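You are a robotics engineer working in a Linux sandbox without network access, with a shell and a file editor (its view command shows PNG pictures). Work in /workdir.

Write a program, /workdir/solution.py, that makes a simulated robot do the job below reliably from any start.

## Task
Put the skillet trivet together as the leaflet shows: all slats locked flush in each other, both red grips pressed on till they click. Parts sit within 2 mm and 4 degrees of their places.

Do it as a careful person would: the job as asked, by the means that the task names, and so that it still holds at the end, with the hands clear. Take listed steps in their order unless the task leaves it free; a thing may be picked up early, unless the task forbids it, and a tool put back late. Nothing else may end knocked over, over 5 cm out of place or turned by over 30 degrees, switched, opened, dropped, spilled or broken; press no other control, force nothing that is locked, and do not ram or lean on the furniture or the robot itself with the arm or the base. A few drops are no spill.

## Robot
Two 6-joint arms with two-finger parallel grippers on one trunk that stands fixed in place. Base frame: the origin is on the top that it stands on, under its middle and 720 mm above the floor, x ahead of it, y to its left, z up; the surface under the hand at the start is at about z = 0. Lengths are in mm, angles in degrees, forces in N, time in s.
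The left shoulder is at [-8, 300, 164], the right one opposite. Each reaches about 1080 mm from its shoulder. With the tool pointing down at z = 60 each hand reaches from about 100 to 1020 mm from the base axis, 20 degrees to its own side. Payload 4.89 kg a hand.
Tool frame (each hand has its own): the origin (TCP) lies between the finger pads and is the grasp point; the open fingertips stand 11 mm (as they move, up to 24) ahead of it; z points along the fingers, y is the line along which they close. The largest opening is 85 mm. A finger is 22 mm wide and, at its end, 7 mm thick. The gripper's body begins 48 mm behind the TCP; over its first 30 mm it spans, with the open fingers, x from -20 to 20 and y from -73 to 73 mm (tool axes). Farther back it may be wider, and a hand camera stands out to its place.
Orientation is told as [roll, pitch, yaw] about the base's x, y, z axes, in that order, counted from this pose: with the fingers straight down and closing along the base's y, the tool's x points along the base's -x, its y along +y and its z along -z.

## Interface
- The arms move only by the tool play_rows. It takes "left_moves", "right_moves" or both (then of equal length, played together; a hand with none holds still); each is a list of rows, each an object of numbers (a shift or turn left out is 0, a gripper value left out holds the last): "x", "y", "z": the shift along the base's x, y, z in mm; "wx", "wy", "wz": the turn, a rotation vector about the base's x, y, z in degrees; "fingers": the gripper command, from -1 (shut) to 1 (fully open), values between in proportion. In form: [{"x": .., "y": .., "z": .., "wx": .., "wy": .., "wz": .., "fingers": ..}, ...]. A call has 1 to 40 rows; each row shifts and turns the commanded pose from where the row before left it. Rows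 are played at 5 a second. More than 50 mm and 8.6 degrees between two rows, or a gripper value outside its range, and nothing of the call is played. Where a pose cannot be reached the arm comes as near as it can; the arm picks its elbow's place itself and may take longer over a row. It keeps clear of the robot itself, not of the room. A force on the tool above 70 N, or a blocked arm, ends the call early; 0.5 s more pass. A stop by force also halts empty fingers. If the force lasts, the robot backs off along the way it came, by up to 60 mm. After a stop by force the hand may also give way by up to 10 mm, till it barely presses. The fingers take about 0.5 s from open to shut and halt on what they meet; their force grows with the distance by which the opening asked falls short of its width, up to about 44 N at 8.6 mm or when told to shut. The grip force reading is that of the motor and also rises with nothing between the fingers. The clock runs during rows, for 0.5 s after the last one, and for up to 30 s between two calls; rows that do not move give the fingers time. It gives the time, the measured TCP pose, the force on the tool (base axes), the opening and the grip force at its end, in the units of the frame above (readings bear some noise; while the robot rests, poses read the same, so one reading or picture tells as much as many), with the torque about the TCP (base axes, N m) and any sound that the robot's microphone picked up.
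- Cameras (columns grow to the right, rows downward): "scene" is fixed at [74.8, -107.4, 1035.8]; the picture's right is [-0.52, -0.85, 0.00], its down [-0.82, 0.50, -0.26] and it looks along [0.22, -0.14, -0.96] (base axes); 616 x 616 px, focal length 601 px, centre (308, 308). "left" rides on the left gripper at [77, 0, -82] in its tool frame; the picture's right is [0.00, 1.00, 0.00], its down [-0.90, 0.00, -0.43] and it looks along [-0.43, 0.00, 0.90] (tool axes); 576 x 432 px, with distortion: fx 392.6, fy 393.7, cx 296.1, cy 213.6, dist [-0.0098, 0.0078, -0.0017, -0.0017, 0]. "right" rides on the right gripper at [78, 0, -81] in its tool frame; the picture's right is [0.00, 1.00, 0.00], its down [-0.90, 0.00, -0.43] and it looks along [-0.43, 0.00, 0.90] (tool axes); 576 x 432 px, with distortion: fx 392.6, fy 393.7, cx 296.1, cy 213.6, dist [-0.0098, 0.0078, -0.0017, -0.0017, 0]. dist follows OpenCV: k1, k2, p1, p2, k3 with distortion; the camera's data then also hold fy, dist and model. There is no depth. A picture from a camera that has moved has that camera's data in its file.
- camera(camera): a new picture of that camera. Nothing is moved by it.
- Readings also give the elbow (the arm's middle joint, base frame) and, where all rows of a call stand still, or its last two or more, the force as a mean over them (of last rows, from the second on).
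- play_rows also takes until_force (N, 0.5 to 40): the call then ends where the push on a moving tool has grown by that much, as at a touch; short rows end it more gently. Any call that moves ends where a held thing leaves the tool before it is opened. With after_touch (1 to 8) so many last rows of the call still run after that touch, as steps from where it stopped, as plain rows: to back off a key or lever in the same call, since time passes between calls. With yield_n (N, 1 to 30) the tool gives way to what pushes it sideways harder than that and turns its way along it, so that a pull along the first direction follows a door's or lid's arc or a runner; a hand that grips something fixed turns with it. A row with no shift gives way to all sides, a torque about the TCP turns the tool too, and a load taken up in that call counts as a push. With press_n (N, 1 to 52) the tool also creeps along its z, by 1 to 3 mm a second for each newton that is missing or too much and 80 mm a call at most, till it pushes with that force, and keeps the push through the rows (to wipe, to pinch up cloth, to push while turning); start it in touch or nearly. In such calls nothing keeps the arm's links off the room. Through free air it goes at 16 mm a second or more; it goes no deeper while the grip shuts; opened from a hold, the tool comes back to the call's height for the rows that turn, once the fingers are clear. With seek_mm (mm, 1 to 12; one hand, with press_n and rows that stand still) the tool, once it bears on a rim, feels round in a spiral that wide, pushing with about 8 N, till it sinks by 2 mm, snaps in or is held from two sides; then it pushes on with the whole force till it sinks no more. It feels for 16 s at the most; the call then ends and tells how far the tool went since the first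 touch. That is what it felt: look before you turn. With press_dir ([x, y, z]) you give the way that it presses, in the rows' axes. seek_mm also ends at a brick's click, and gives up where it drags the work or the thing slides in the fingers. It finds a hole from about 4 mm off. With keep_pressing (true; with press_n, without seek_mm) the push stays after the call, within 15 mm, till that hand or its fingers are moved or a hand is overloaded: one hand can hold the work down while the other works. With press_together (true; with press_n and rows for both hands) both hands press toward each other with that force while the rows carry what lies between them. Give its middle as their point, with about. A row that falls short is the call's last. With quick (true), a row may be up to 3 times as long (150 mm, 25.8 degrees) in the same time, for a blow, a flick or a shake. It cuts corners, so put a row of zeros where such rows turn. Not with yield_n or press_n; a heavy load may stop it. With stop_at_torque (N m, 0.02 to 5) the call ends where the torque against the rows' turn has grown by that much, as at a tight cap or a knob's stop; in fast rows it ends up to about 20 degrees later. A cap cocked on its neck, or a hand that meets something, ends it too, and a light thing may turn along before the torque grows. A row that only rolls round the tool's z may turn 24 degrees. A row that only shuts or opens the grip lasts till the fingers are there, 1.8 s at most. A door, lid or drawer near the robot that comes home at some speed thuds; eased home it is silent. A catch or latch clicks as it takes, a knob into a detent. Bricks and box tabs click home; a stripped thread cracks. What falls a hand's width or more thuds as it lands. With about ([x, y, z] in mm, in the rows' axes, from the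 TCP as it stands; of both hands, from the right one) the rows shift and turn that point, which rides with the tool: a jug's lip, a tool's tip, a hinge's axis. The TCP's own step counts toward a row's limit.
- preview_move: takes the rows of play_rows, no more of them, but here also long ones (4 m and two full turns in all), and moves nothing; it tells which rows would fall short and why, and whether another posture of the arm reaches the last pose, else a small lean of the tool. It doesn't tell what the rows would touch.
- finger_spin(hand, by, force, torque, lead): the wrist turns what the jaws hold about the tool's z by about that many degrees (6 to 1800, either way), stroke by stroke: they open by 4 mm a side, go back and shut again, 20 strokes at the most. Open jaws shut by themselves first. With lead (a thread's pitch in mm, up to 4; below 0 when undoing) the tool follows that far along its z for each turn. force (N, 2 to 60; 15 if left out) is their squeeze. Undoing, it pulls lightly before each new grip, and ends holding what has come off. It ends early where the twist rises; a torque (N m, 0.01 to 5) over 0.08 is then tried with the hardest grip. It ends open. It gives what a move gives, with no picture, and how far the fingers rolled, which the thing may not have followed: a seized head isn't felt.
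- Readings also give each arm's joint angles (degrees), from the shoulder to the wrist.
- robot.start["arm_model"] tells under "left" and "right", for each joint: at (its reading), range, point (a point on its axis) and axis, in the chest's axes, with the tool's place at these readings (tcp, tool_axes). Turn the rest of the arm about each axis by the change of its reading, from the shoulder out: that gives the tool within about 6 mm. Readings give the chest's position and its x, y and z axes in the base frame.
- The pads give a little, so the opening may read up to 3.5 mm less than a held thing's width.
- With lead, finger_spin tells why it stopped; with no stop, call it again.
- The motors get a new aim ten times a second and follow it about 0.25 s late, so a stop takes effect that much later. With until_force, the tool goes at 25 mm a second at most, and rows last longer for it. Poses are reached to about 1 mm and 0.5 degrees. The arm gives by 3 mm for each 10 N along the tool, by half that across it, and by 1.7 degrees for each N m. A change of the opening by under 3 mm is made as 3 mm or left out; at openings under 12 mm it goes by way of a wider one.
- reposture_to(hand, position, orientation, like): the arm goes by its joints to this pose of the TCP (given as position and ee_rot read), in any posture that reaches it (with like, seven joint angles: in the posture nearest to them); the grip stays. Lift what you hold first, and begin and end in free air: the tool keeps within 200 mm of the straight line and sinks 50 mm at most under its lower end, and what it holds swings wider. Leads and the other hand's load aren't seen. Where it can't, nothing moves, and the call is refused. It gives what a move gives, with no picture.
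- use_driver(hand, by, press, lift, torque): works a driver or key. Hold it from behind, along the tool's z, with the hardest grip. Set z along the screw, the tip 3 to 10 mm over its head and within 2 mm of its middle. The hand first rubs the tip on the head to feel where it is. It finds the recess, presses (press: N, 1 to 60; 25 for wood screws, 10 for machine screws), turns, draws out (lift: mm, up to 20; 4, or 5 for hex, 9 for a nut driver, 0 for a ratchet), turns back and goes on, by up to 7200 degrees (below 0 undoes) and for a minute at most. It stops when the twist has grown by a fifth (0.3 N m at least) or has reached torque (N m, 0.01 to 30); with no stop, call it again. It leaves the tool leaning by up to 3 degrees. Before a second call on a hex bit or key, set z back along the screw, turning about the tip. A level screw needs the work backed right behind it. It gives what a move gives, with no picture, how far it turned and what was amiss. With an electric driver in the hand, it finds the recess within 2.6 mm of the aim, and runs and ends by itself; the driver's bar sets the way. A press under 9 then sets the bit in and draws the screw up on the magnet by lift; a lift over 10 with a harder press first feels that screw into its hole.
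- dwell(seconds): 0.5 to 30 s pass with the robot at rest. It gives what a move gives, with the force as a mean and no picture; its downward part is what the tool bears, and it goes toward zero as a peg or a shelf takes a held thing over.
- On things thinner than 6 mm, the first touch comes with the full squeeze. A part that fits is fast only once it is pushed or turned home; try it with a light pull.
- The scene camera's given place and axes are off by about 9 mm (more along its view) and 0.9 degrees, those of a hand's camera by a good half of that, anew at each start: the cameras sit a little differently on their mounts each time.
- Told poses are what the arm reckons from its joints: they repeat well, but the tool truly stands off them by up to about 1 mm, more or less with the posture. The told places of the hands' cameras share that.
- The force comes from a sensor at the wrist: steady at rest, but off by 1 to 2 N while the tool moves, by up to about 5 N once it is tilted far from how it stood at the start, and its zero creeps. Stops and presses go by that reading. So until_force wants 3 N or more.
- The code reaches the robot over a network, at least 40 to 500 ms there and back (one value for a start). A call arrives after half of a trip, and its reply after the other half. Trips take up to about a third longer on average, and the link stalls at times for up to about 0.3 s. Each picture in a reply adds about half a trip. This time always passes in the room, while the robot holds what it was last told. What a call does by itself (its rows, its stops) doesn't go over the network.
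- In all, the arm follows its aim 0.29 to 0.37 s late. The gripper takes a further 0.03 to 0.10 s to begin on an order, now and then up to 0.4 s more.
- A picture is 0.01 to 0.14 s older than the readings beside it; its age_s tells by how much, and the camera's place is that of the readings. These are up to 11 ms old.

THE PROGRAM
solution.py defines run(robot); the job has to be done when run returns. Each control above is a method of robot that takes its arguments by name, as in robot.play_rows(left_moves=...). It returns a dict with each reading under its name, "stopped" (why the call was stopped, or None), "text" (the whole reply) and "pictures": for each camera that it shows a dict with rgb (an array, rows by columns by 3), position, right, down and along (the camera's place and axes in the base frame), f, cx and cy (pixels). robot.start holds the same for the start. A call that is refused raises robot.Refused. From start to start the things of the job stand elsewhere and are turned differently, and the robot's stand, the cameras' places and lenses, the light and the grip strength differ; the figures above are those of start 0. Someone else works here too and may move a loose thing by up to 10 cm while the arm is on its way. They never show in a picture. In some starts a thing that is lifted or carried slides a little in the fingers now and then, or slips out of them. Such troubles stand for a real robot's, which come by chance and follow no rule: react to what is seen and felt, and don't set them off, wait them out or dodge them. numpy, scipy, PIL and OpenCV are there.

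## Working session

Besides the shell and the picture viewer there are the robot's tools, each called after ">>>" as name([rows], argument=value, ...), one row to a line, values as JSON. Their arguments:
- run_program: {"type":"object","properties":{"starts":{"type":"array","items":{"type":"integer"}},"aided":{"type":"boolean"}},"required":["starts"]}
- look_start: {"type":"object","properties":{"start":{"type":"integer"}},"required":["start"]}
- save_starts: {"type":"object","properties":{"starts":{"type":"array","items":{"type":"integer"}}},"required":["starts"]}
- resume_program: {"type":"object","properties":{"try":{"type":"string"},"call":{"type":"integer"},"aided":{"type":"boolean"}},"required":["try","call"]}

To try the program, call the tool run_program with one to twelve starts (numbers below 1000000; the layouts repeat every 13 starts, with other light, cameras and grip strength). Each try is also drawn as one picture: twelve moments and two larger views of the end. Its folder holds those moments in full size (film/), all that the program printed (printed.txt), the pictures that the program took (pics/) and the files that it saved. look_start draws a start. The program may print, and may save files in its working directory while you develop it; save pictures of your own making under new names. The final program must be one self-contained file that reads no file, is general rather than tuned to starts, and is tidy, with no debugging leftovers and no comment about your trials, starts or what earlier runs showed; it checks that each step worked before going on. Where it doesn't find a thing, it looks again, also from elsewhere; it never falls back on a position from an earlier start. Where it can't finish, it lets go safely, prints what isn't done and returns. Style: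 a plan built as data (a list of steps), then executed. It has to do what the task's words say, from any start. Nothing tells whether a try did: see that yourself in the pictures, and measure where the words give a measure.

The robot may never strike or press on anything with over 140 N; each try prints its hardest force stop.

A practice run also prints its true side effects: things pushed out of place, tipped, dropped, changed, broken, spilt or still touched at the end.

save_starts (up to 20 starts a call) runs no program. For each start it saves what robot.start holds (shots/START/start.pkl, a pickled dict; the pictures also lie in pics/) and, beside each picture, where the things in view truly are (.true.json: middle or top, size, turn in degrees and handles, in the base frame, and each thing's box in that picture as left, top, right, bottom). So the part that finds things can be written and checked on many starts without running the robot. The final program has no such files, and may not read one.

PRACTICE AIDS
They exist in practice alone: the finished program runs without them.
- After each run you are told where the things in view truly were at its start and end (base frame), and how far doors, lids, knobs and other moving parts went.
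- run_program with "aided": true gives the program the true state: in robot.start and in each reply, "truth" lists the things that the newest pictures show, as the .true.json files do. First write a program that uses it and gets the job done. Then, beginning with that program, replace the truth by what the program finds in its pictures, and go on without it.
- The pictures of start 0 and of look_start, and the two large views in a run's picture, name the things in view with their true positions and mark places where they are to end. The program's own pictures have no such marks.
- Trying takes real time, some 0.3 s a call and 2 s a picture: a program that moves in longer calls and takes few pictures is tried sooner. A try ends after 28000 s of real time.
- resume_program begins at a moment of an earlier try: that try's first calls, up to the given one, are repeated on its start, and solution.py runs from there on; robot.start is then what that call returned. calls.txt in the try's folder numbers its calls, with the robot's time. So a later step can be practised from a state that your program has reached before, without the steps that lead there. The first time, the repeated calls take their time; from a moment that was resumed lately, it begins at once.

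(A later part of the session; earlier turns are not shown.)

>>> run_program(starts=[0,3,4,5,6,7,8,9,11,12], aided=true)

```text
start 0: the program ran to its end; ended at 1914 s after 1120 calls; force stops 0; side effects: none; picture: runs/013_start0/film.png
truly, at the start (base frame, mm): trivet plate middle [311.0, -295.0, 10.0], turned 11.0 degrees; short pale slat middle [154.0, 16.0, 11.0], turned -87.0 degrees; short dark slat middle [326.0, -604.0, 11.0], turned -90.0 degrees; long pale slat middle [280.0, -599.0, 11.0], turned -84.0 degrees; long dark slat middle [78.0, -157.0, 11.0], turned -100.0 degrees; long pale slat middle [325.0, -3.0, 11.0], turned -89.0 degrees; long dark slat middle [221.0, -625.0, 11.0], turned -83.0 degrees; long pale slat middle [362.0, -584.0, 11.0], turned -86.0 degrees; long dark slat middle [363.0, 2.0, 11.0], turned -91.0 degrees; long pale slat middle [414.0, -13.0, 11.0], turned -84.0 degrees; long dark slat middle [400.0, -609.0, 11.0], turned -90.0 degrees; short pale slat middle [69.0, -560.0, 11.0], turned -3.0 degrees; short dark slat middle [243.0, -15.0, 11.0], turned -105.0 degrees; trivet grip middle [559.0, 16.0, 10.0], turned 114.0 degrees; trivet grip middle [510.0, -589.0, 10.0], turned 180.0 degrees; leaflet middle [614.0, -273.0, 133.0], turned -92.0 degrees
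truly, at the end (base frame, mm): trivet plate middle [311.0, -295.0, 10.0], turned 11.0 degrees; short pale slat middle [328.0, -378.0, 19.0], turned 11.0 degrees; short dark slat middle [395.0, -278.0, 19.0], turned 101.0 degrees; long pale slat middle [308.0, -278.0, 19.0], turned 11.0 degrees; long dark slat middle [361.0, -285.0, 19.0], turned 101.0 degrees; long pale slat middle [321.0, -345.0, 19.0], turned -169.0 degrees; long dark slat middle [328.0, -291.0, 19.0], turned -79.0 degrees; long pale slat middle [301.0, -244.0, 19.0], turned -169.0 degrees; long dark slat middle [261.0, -305.0, 19.0], turned 101.0 degrees; long pale slat middle [315.0, -311.0, 19.0], turned -169.0 degrees; long dark slat middle [295.0, -298.0, 19.0], turned -79.0 degrees; short pale slat middle [295.0, -211.0, 19.0], turned 11.0 degrees; short dark slat middle [228.0, -311.0, 19.0], turned -79.0 degrees; trivet grip middle [559.0, 16.0, 10.0], turned 114.0 degrees; trivet grip middle [510.0, -589.0, 10.0], turned 180.0 degrees; pillar middle [427.0, 290.0, 75.0], turned -90.0 degrees
9 troubles; ['seat part 12, a short dark slat: no short dark slat is to be seen', 'Not done: seat part 12, a short dark slat; seat part 13, a red grip; seat part 14, a red grip; look the trivet'] 215 shots; real 3145 cpu 309

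start 3: the program ran to its end; ended at 800 s after 540 calls; force stops 0; side effects: none; picture: runs/013_start3/film.png
truly, at the start (base frame, mm): trivet plate middle [317.0, -310.0, 10.0], turned -90.0 degrees; short pale slat middle [110.0, -30.0, 11.0], turned -76.0 degrees; long pale slat middle [283.0, -604.0, 11.0], turned -90.0 degrees; long dark slat middle [226.0, -19.0, 11.0], turned -93.0 degrees; long pale slat middle [326.0, -16.0, 11.0], turned -90.0 degrees; long dark slat middle [240.0, -604.0, 11.0], turned -90.0 degrees; long pale slat middle [488.0, -626.0, 11.0], turned -64.0 degrees; long dark slat middle [101.0, -228.0, 11.0], turned -97.0 degrees; long pale slat middle [460.0, 4.0, 11.0], turned -168.0 degrees; long dark slat middle [392.0, -595.0, 11.0], turned -98.0 degrees; short pale slat middle [90.0, -673.0, 11.0], turned 176.0 degrees; short dark slat middle [187.0, -1.0, 11.0], turned -87.0 degrees; trivet grip middle [432.0, -85.0, 10.0], turned -1.0 degrees; trivet grip middle [325.0, -583.0, 10.0], turned 164.0 degrees; pillar middle [427.0, 170.0, 75.0], turned -90.0 degrees; leaflet middle [575.0, -268.0, 133.0], turned -91.0 degrees
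truly, at the end (base frame, mm): trivet plate middle [338.0, -312.0, 10.0], turned -83.0 degrees; short pale slat middle [254.0, -323.0, 19.0], turned -83.0 degrees; short dark slat middle [349.0, -397.0, 19.0], turned 7.0 degrees; long pale slat middle [389.0, -306.0, 19.0], turned -83.0 degrees; long dark slat middle [332.0, -261.0, 19.0], turned -173.0 degrees; long pale slat middle [321.0, -314.0, 19.0], turned -83.0 degrees; long dark slat middle [340.0, -329.0, 19.0], turned 7.0 degrees; long pale slat middle [355.0, -310.0, 19.0], turned 97.0 degrees; long dark slat middle [344.0, -363.0, 19.0], turned -173.0 degrees; long pale slat middle [288.0, -319.0, 19.0], turned 97.0 degrees; long dark slat middle [336.0, -295.0, 19.0], turned 7.0 degrees; short pale slat middle [423.0, -302.0, 19.0], turned 97.0 degrees; short dark slat middle [328.0, -228.0, 19.0], turned -173.0 degrees; trivet grip middle [355.0, -454.0, 18.0], turned -83.0 degrees; trivet grip middle [321.0, -170.0, 18.0], turned -83.0 degrees; leaflet middle [575.0, -268.0, 133.0], turned -91.0 degrees
2 troubles; ["seat part 6, a short pale slat: the short pale slat isn't where it lay", 'The trivet is put together.'] 69 shots; real 1347 cpu 56

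start 4: the program ran to its end; ended at 937 s after 493 calls; force stops 0; side effects: none; picture: runs/013_start4/film.png
truly, at the start (base frame, mm): trivet plate middle [267.0, -60.0, 10.0], turned -90.0 degrees; short pale slat middle [151.0, 193.0, 11.0], turned -66.0 degrees; short dark slat middle [272.0, -317.0, 11.0], turned -91.0 degrees; long pale slat middle [227.0, -343.0, 11.0], turned -85.0 degrees; long dark slat middle [29.0, 190.0, 11.0], turned 129.0 degrees; long pale slat middle [286.0, 271.0, 11.0], turned -87.0 degrees; long dark slat middle [190.0, -354.0, 11.0], turned -90.0 degrees; long pale slat middle [319.0, -358.0, 11.0], turned -93.0 degrees; long dark slat middle [319.0, 234.0, 11.0], turned -90.0 degrees; long pale slat middle [362.0, 234.0, 11.0], turned -90.0 degrees; long dark slat middle [363.0, -372.0, 11.0], turned -93.0 degrees; short pale slat middle [52.0, -170.0, 11.0], turned 28.0 degrees; short dark slat middle [231.0, 281.0, 11.0], turned -85.0 degrees; trivet grip middle [493.0, 292.0, 10.0], turned 26.0 degrees; trivet grip middle [450.0, -322.0, 10.0], turned 156.0 degrees; leaflet middle [559.0, -6.0, 133.0], turned -90.0 degrees
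truly, at the end (base frame, mm): trivet plate middle [267.0, -60.0, 10.0], turned -90.0 degrees; short pale slat middle [352.0, -60.0, 19.0], turned -90.0 degrees; short dark slat middle [267.0, 25.0, 19.0], turned 0.0 degrees; long pale slat middle [318.0, -60.0, 19.0], turned -90.0 degrees; long dark slat middle [267.0, -77.0, 19.0], turned 180.0 degrees; long pale slat middle [284.0, -60.0, 19.0], turned -90.0 degrees; long dark slat middle [267.0, -111.0, 19.0], turned 0.0 degrees; long pale slat middle [250.0, -60.0, 19.0], turned -90.0 degrees; long dark slat middle [268.0, -9.0, 19.0], turned 180.0 degrees; long pale slat middle [216.0, -60.0, 19.0], turned -90.0 degrees; long dark slat middle [267.0, -43.0, 19.0], turned 0.0 degrees; short pale slat middle [182.0, -60.0, 19.0], turned 90.0 degrees; short dark slat middle [267.0, -145.0, 19.0], turned 0.0 degrees; trivet grip middle [267.0, -203.0, 18.0], turned -90.0 degrees; trivet grip middle [267.0, 83.0, 18.0], turned -90.0 degrees; leaflet middle [559.0, -6.0, 133.0], turned -90.0 degrees
0 troubles; ['The trivet is put together.'] 65 shots; real 1573 cpu 51

start 5: the program ran to its end; ended at 1173 s after 610 calls; force stops 0; side effects: none; picture: runs/013_start5/film.png
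truly, at the start (base frame, mm): trivet plate middle [346.0, -309.0, 10.0], turned -93.0 degrees; short pale slat middle [274.0, 30.0, 11.0], turned -100.0 degrees; long pale slat middle [306.0, -614.0, 11.0], turned -87.0 degrees; long dark slat middle [192.0, 3.0, 11.0], turned -97.0 degrees; long pale slat middle [327.0, -22.0, 11.0], turned -86.0 degrees; long dark slat middle [234.0, -632.0, 11.0], turned -93.0 degrees; long pale slat middle [369.0, -604.0, 11.0], turned -90.0 degrees; long dark slat middle [377.0, 8.0, 11.0], turned -94.0 degrees; long pale slat middle [412.0, -16.0, 11.0], turned -90.0 degrees; long dark slat middle [512.0, -650.0, 11.0], turned -159.0 degrees; short dark slat middle [33.0, -197.0, 11.0], turned 85.0 degrees; trivet grip middle [483.0, 75.0, 10.0], turned -15.0 degrees; trivet grip middle [435.0, -555.0, 10.0], turned 109.0 degrees; pillar middle [427.0, 170.0, 75.0], turned -90.0 degrees; spindle middle [427.0, 230.0, 58.0], turned -90.0 degrees; leaflet middle [615.0, -274.0, 133.0], turned -93.0 degrees
truly, at the end (base frame, mm): trivet plate middle [346.0, -309.0, 10.0], turned -93.0 degrees; short pale slat middle [431.0, -314.0, 19.0], turned -93.0 degrees; short dark slat middle [351.0, -224.0, 19.0], turned -3.0 degrees; long pale slat middle [329.0, -308.0, 19.0], turned -93.0 degrees; long dark slat middle [345.0, -326.0, 19.0], turned 177.0 degrees; long pale slat middle [397.0, -312.0, 19.0], turned -93.0 degrees; long dark slat middle [349.0, -258.0, 19.0], turned -3.0 degrees; long pale slat middle [295.0, -306.0, 19.0], turned -93.0 degrees; long dark slat middle [343.0, -360.0, 19.0], turned 177.0 degrees; long pale slat middle [363.0, -310.0, 19.0], turned -93.0 degrees; long dark slat middle [347.0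, -292.0, 19.0], turned 177.0 degrees; short pale slat middle [261.0, -304.0, 19.0], turned 87.0 degrees; short dark slat middle [342.0, -394.0, 19.0], turned -3.0 degrees; trivet grip middle [354.0, -167.0, 18.0], turned -93.0 degrees; trivet grip middle [338.0, -452.0, 18.0], turned 87.0 degrees; leaflet middle [615.0, -274.0, 133.0], turned -93.0 degrees
2 troubles; ["seat part 10, a long dark slat: the long dark slat isn't flush in its slot", 'The trivet is put together.'] 84 shots; real 2008 cpu 84

start 6: the program ran to its end; ended at 996 s after 570 calls; force stops 0; side effects: none; picture: runs/013_start6/film.png
truly, at the start (base frame, mm): trivet plate middle [317.0, -310.0, 10.0], turned -90.0 degrees; short pale slat middle [96.0, -200.0, 11.0], turned 111.0 degrees; short dark slat middle [53.0, -571.0, 11.0], turned 32.0 degrees; long pale slat middle [250.0, -613.0, 11.0], turned -76.0 degrees; long dark slat middle [188.0, 92.0, 11.0], turned 179.0 degrees; long pale slat middle [324.0, -1.0, 11.0], turned -86.0 degrees; long dark slat middle [335.0, -635.0, 11.0], turned -88.0 degrees; long pale slat middle [387.0, -591.0, 11.0], turned -87.0 degrees; long dark slat middle [373.0, -15.0, 11.0], turned -89.0 degrees; long pale slat middle [412.0, -4.0, 11.0], turned -92.0 degrees; long dark slat middle [525.0, -589.0, 11.0], turned -170.0 degrees; short pale slat middle [162.0, -626.0, 11.0], turned -76.0 degrees; short dark slat middle [245.0, -32.0, 11.0], turned -106.0 degrees; trivet grip middle [486.0, -133.0, 10.0], turned -1.0 degrees; trivet grip middle [534.0, -515.0, 10.0], turned 129.0 degrees; leaflet middle [613.0, -248.0, 133.0], turned -90.0 degrees
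truly, at the end (base frame, mm): trivet plate middle [317.0, -310.0, 10.0], turned -90.0 degrees; short pale slat middle [232.0, -310.0, 19.0], turned 90.0 degrees; short dark slat middle [317.0, -395.0, 19.0], turned 180.0 degrees; long pale slat middle [334.0, -310.0, 19.0], turned 90.0 degrees; long dark slat middle [317.0, -361.0, 19.0], turned 0.0 degrees; long pale slat middle [266.0, -310.0, 19.0], turned -90.0 degrees; long dark slat middle [317.0, -327.0, 19.0], turned 0.0 degrees; long pale slat middle [300.0, -310.0, 19.0], turned -90.0 degrees; long dark slat middle [317.0, -259.0, 19.0], turned -180.0 degrees; long pale slat middle [368.0, -310.0, 19.0], turned -90.0 degrees; long dark slat middle [317.0, -293.0, 19.0], turned -180.0 degrees; short pale slat middle [402.0, -310.0, 19.0], turned 90.0 degrees; short dark slat middle [317.0, -225.0, 19.0], turned 180.0 degrees; trivet grip middle [317.0, -453.0, 18.0], turned 90.0 degrees; trivet grip middle [317.0, -167.0, 18.0], turned -90.0 degrees; pillar middle [427.0, 170.0, 75.0], turned -90.0 degrees
2 troubles; ["seat part 4, a long pale slat: the long pale slat isn't where it lay", 'The trivet is put together.'] 72 shots; real 1670 cpu 79

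start 7: the program ran to its end; ended at 972 s after 558 calls; force stops 0; side effects: none; picture: runs/013_start7/film.png
truly, at the start (base frame, mm): trivet plate middle [312.0, -115.0, 10.0], turned -91.0 degrees; short pale slat middle [230.0, 166.0, 11.0], turned 103.0 degrees; short dark slat middle [312.0, -444.0, 11.0], turned -89.0 degrees; long pale slat middle [256.0, -408.0, 11.0], turned 96.0 degrees; long dark slat middle [170.0, 204.0, 11.0], turned -90.0 degrees; long pale slat middle [318.0, 227.0, 11.0], turned -91.0 degrees; long pale slat middle [371.0, -425.0, 11.0], turned -96.0 degrees; long dark slat middle [360.0, 191.0, 11.0], turned -91.0 degrees; long pale slat middle [412.0, 184.0, 11.0], turned -90.0 degrees; long dark slat middle [412.0, -404.0, 11.0], turned -90.0 degrees; short pale slat middle [209.0, -396.0, 11.0], turned -86.0 degrees; short dark slat middle [107.0, 14.0, 11.0], turned 96.0 degrees; trivet grip middle [455.0, 111.0, 10.0], turned 176.0 degrees; trivet grip middle [455.0, -428.0, 10.0], turned 176.0 degrees; leaflet middle [604.0, -94.0, 133.0], turned -95.0 degrees; pillar middle [427.0, 370.0, 75.0], turned -90.0 degrees
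truly, at the end (base frame, mm): trivet plate middle [312.0, -115.0, 10.0], turned -91.0 degrees; short pale slat middle [397.0, -117.0, 19.0], turned 89.0 degrees; short dark slat middle [310.0, -200.0, 19.0], turned 179.0 degrees; long pale slat middle [261.0, -114.0, 19.0], turned 89.0 degrees; long dark slat middle [312.0, -98.0, 19.0], turned -1.0 degrees; long pale slat middle [295.0, -114.0, 19.0], turned 89.0 degrees; long dark slat middle [313.0, -64.0, 19.0], turned 179.0 degrees; long pale slat middle [329.0, -115.0, 19.0], turned -91.0 degrees; long dark slat middle [311.0, -166.0, 19.0], turned 179.0 degrees; long pale slat middle [363.0, -116.0, 19.0], turned -91.0 degrees; long dark slat middle [312.0, -132.0, 19.0], turned -1.0 degrees; short pale slat middle [227.0, -113.0, 19.0], turned -91.0 degrees; short dark slat middle [314.0, -30.0, 19.0], turned 178.0 degrees; trivet grip middle [309.0, -258.0, 18.0], turned 89.0 degrees; trivet grip middle [316.0, 28.0, 18.0], turned -91.0 degrees; leaflet middle [604.0, -94.0, 133.0], turned -95.0 degrees
4 troubles; ['seat part 6, a short pale slat: the short pale slat slipped out of the left hand', 'The trivet is put together.'] 73 shots; real 1532 cpu 71

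start 8: the program ran to its end; ended at 1024 s after 670 calls; force stops 0; side effects: none; picture: runs/013_start8/film.png
truly, at the start (base frame, mm): trivet plate middle [287.0, -320.0, 10.0], turned -1.0 degrees; short pale slat middle [230.0, 0.0, 11.0], turned -97.0 degrees; short dark slat middle [317.0, -551.0, 11.0], turned -84.0 degrees; long pale slat middle [270.0, -611.0, 11.0], turned -91.0 degrees; long dark slat middle [185.0, -32.0, 11.0], turned -92.0 degrees; long pale slat middle [302.0, -47.0, 11.0], turned -106.0 degrees; long dark slat middle [240.0, -604.0, 11.0], turned -90.0 degrees; long pale slat middle [379.0, -611.0, 11.0], turned -81.0 degrees; long dark slat middle [381.0, -66.0, 11.0], turned -93.0 degrees; long pale slat middle [532.0, 12.0, 11.0], turned 8.0 degrees; long dark slat middle [552.0, -532.0, 11.0], turned -22.0 degrees; short pale slat middle [125.0, -588.0, 11.0], turned 162.0 degrees; short dark slat middle [96.0, 51.0, 11.0], turned -64.0 degrees; trivet grip middle [445.0, -74.0, 10.0], turned 6.0 degrees; trivet grip middle [551.0, -607.0, 10.0], turned -96.0 degrees; pillar middle [427.0, 170.0, 75.0], turned -90.0 degrees
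truly, at the end (base frame, mm): trivet plate middle [287.0, -320.0, 10.0], turned -1.0 degrees; short pale slat middle [286.0, -405.0, 19.0], turned 179.0 degrees; short dark slat middle [202.0, -319.0, 19.0], turned -91.0 degrees; long pale slat middle [288.0, -269.0, 19.0], turned -1.0 degrees; long dark slat middle [270.0, -320.0, 19.0], turned -91.0 degrees; long pale slat middle [287.0, -371.0, 19.0], turned 179.0 degrees; long dark slat middle [304.0, -320.0, 19.0], turned 89.0 degrees; long pale slat middle [287.0, -337.0, 19.0], turned 179.0 degrees; long dark slat middle [236.0, -319.0, 19.0], turned -91.0 degrees; long pale slat middle [287.0, -303.0, 19.0], turned 179.0 degrees; long dark slat middle [338.0, -320.0, 19.0], turned -91.0 degrees; short pale slat middle [288.0, -235.0, 19.0], turned 179.0 degrees; short dark slat middle [372.0, -321.0, 19.0], turned 90.0 degrees; trivet grip middle [87.0, -219.0, 10.0], turned -64.0 degrees; trivet grip middle [551.0, -607.0, 10.0], turned -96.0 degrees; pillar middle [427.0, 170.0, 75.0], turned -90.0 degrees
9 troubles; ["seat part 13, a red grip: the slot is out of this arm's reach", 'Not done: seat part 13, a red grip; seat part 14, a red grip; look the trivet over'] 78 shots; real 1724 cpu 72

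start 9: the program ran to its end; ended at 950 s after 601 calls; force stops 0; side effects: none; picture: runs/013_start9/film.png
truly, at the start (base frame, mm): trivet plate middle [271.0, -359.0, 10.0], turned -90.0 degrees; short pale slat middle [201.0, -66.0, 11.0], turned -91.0 degrees; short dark slat middle [-25.0, -608.0, 11.0], turned 60.0 degrees; long pale slat middle [225.0, -658.0, 11.0], turned -92.0 degrees; long dark slat middle [147.0, -69.0, 11.0], turned -90.0 degrees; long pale slat middle [12.0, -212.0, 11.0], turned 93.0 degrees; long dark slat middle [167.0, -641.0, 11.0], turned -87.0 degrees; long pale slat middle [324.0, -641.0, 11.0], turned -93.0 degrees; long dark slat middle [110.0, -88.0, 11.0], turned 89.0 degrees; long pale slat middle [403.0, -4.0, 11.0], turned -174.0 degrees; long dark slat middle [383.0, -658.0, 11.0], turned -93.0 degrees; short pale slat middle [274.0, -618.0, 11.0], turned -101.0 degrees; short dark slat middle [263.0, -15.0, 11.0], turned -80.0 degrees; trivet grip middle [328.0, -108.0, 10.0], turned 170.0 degrees; trivet grip middle [501.0, -607.0, 10.0], turned 32.0 degrees; pillar middle [377.0, 120.0, 75.0], turned -90.0 degrees
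truly, at the end (base frame, mm): trivet plate middle [271.0, -359.0, 10.0], turned -90.0 degrees; short pale slat middle [186.0, -358.0, 19.0], turned -90.0 degrees; short dark slat middle [-25.0, -608.0, 11.0], turned 60.0 degrees; long pale slat middle [322.0, -359.0, 19.0], turned -90.0 degrees; long dark slat middle [272.0, -304.0, 26.0], turned 180.0 degrees; long pale slat middle [288.0, -359.0, 19.0], turned 90.0 degrees; long dark slat middle [167.0, -641.0, 11.0], turned -87.0 degrees; long pale slat middle [254.0, -359.0, 19.0], turned -90.0 degrees; long dark slat middle [110.0, -88.0, 11.0], turned 89.0 degrees; long pale slat middle [220.0, -358.0, 19.0], turned -90.0 degrees; long dark slat middle [383.0, -658.0, 11.0], turned -93.0 degrees; short pale slat middle [356.0, -360.0, 19.0], turned -90.0 degrees; short dark slat middle [263.0, -15.0, 11.0], turned -80.0 degrees; trivet grip middle [328.0, -108.0, 10.0], turned 170.0 degrees; trivet grip middle [501.0, -607.0, 10.0], turned 32.0 degrees; pillar middle [377.0, 120.0, 75.0], turned -90.0 degrees
10 troubles; ["seat part 7, a long dark slat: the fingers didn't get hold of the long dark slat", 'Not done: seat part 7, a long dark slat; seat part 8, a long dark slat; seat part 9, a long dark slat; seat pa'] 91 shots; real 1686 cpu 117

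start 11: the program ran to its end; ended at 1045 s after 724 calls; force stops 1, the hardest at 70 N; side effects: none; picture: runs/013_start11/film.png
truly, at the start (base frame, mm): trivet plate middle [333.0, -120.0, 10.0], turned -88.0 degrees; short pale slat middle [139.0, 194.0, 11.0], turned -54.0 degrees; short dark slat middle [517.0, -431.0, 11.0], turned -97.0 degrees; long pale slat middle [337.0, -405.0, 11.0], turned 88.0 degrees; long dark slat middle [229.0, 171.0, 11.0], turned -86.0 degrees; long pale slat middle [325.0, 172.0, 11.0], turned -95.0 degrees; long dark slat middle [266.0, -420.0, 11.0], turned -100.0 degrees; long pale slat middle [370.0, -424.0, 11.0], turned -90.0 degrees; long dark slat middle [372.0, 217.0, 11.0], turned -89.0 degrees; long pale slat middle [411.0, 193.0, 11.0], turned -87.0 degrees; long dark slat middle [440.0, -423.0, 11.0], turned -86.0 degrees; short pale slat middle [199.0, -429.0, 11.0], turned -85.0 degrees; short dark slat middle [272.0, 218.0, 11.0], turned -89.0 degrees; trivet grip middle [450.0, 138.0, 10.0], turned -2.0 degrees; trivet grip middle [134.0, -219.0, 10.0], turned -45.0 degrees; leaflet middle [585.0, -87.0, 133.0], turned -90.0 degrees
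truly, at the end (base frame, mm): trivet plate middle [333.0, -120.0, 10.0], turned -88.0 degrees; short pale slat middle [248.0, -123.0, 19.0], turned 92.0 degrees; short dark slat middle [337.0, -205.0, 19.0], turned -178.0 degrees; long pale slat middle [384.0, -118.0, 19.0], turned 92.0 degrees; long dark slat middle [333.0, -103.0, 19.0], turned 2.0 degrees; long pale slat middle [282.0, -121.0, 19.0], turned -88.0 degrees; long dark slat middle [335.0, -171.0, 19.0], turned 2.0 degrees; long pale slat middle [350.0, -119.0, 19.0], turned -88.0 degrees; long dark slat middle [331.0, -69.0, 19.0], turned -178.0 degrees; long pale slat middle [316.0, -120.0, 19.0], turned -88.0 degrees; long dark slat middle [334.0, -137.0, 19.0], turned 2.0 degrees; short pale slat middle [418.0, -117.0, 19.0], turned -88.0 degrees; short dark slat middle [330.0, -35.0, 19.0], turned -178.0 degrees; trivet grip middle [328.0, 23.0, 18.0], turned -89.0 degrees; trivet grip middle [339.0, -262.0, 18.0], turned -87.0 degrees; leaflet middle [585.0, -87.0, 133.0], turned -90.0 degrees
7 troubles; ['seat part 13, a red grip: the red grip slipped out of the left hand', 'The trivet is put together.'] 87 shots; real 1697 cpu 76

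start 12: the program ran to its end; ended at 2379 s after 1254 calls; force stops 0; side effects: none; picture: runs/013_start12/film.png
truly, at the start (base frame, mm): trivet plate middle [327.0, -109.0, 10.0], turned -87.0 degrees; short pale slat middle [242.0, 157.0, 11.0], turned -112.0 degrees; short dark slat middle [325.0, -410.0, 11.0], turned -91.0 degrees; long pale slat middle [280.0, -410.0, 11.0], turned -92.0 degrees; long dark slat middle [173.0, 186.0, 11.0], turned -93.0 degrees; long pale slat middle [116.0, 25.0, 11.0], turned 96.0 degrees; long dark slat middle [86.0, -246.0, 11.0], turned 109.0 degrees; long pale slat middle [384.0, -406.0, 11.0], turned -90.0 degrees; long dark slat middle [369.0, 184.0, 11.0], turned -90.0 degrees; long pale slat middle [578.0, 217.0, 11.0], turned 175.0 degrees; long dark slat middle [415.0, -433.0, 11.0], turned -89.0 degrees; short pale slat middle [205.0, -377.0, 11.0], turned -99.0 degrees; short dark slat middle [328.0, 223.0, 11.0], turned 98.0 degrees; trivet grip middle [449.0, 119.0, 10.0], turned -138.0 degrees; trivet grip middle [551.0, -375.0, 10.0], turned -115.0 degrees; leaflet middle [617.0, -47.0, 133.0], turned -94.0 degrees
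truly, at the end (base frame, mm): trivet plate middle [328.0, -109.0, 10.0], turned -87.0 degrees; short pale slat middle [244.0, -114.0, 19.0], turned -87.0 degrees; long pale slat middle [345.0, -108.0, 19.0], turned -87.0 degrees; long dark slat middle [329.0, -126.0, 19.0], turned 3.0 degrees; long pale slat middle [278.0, -112.0, 19.0], turned 93.0 degrees; long dark slat middle [252.0, -184.0, 36.0], turned 149.0 degrees; long pale slat middle [379.0, -106.0, 19.0], turned -87.0 degrees; long dark slat middle [325.0, -58.0, 19.0], turned -177.0 degrees; long pale slat middle [311.0, -110.0, 19.0], turned 93.0 degrees; long dark slat middle [327.0, -92.0, 19.0], turned 3.0 degrees; short pale slat middle [413.0, -104.0, 19.0], turned -87.0 degrees; short dark slat middle [328.0, 223.0, 11.0], turned 98.0 degrees; trivet grip middle [449.0, 119.0, 10.0], turned -138.0 degrees; trivet grip middle [551.0, -375.0, 10.0], turned -115.0 degrees; leaflet middle [617.0, -47.0, 133.0], turned -94.0 degrees; pillar middle [427.0, 370.0, 75.0], turned -90.0 degrees
9 troubles; ['seat part 10, a long dark slat: no long dark slat is to be seen', 'Not done: seat part 10, a long dark slat; seat part 11, a short dark slat; seat part 12, a short dark slat; se'] 238 shots; real 3503 cpu 480
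```

```bash
cd /workdir; wc -l dev/src/*.py; ls runs | tail -20; cat dev/lg.sh; cat dev/ed.py
```

```text
    63 dev/src/10_head.py
    89 dev/src/20_poses.py
   212 dev/src/30_shapes.py
    98 dev/src/40_body.py
   108 dev/src/50_view.py
   134 dev/src/60_fit.py
   171 dev/src/65_find.py
   100 dev/src/70_track.py
    82 dev/src/72_room.py
   141 dev/src/74_arm.py
   161 dev/src/76_planner.py
   153 dev/src/80_scene.py
   192 dev/src/82_survey.py
    82 dev/src/84_strays.py
   247 dev/src/85_handling.py
   198 dev/src/88_handler.py
   139 dev/src/90_job.py
    43 dev/src/99_run.py
  2413 total
012_start10
012_start11
012_start12
012_start2
012_start3
012_start5
012_start6
012_start7
012_start8
012_start9
013_start0
013_start11
013_start12
013_start3
013_start4
013_start5
013_start6
013_start7
013_start8
013_start9
#!/bin/bash
# lg.sh run from to : log lines of calls from..to
awk -F'[][|]' -v a=$2 -v b=$3 '$2>=a && $2<=b' /workdir/runs/$1*/log.txt | sed 's/: the force on the tool changed by as much as was asked.*/ TOUCH/; s/known \[.*//; s/\.0\([],]\)/\1/g; s/, /,/g; s/{.until_force.: \([0-9]*\)}/uf\1/' | cut -c1-${W:-150}
def sub(f,*pairs):
    import glob
    f=glob.glob('/workdir/dev/src/'+f+'*')[0] if not f.endswith('.py') else f
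    s=open(f).read()
    for a,b in zip(pairs[::2],pairs[1::2]):
        assert a in s,(f,a)
        s=s.replace(a,b)
    open(f,'w').write(s)
def between(f,a,b,new):
    import glob
    f=glob.glob('/workdir/dev/src/'+f+'*')[0] if not f.endswith('.py') else f
    s=open(f).read(); i=s.index(a); j=s.index(b,i) if b else len(s)
    open(f,'w').write(s[:i]+new+s[j:])
```

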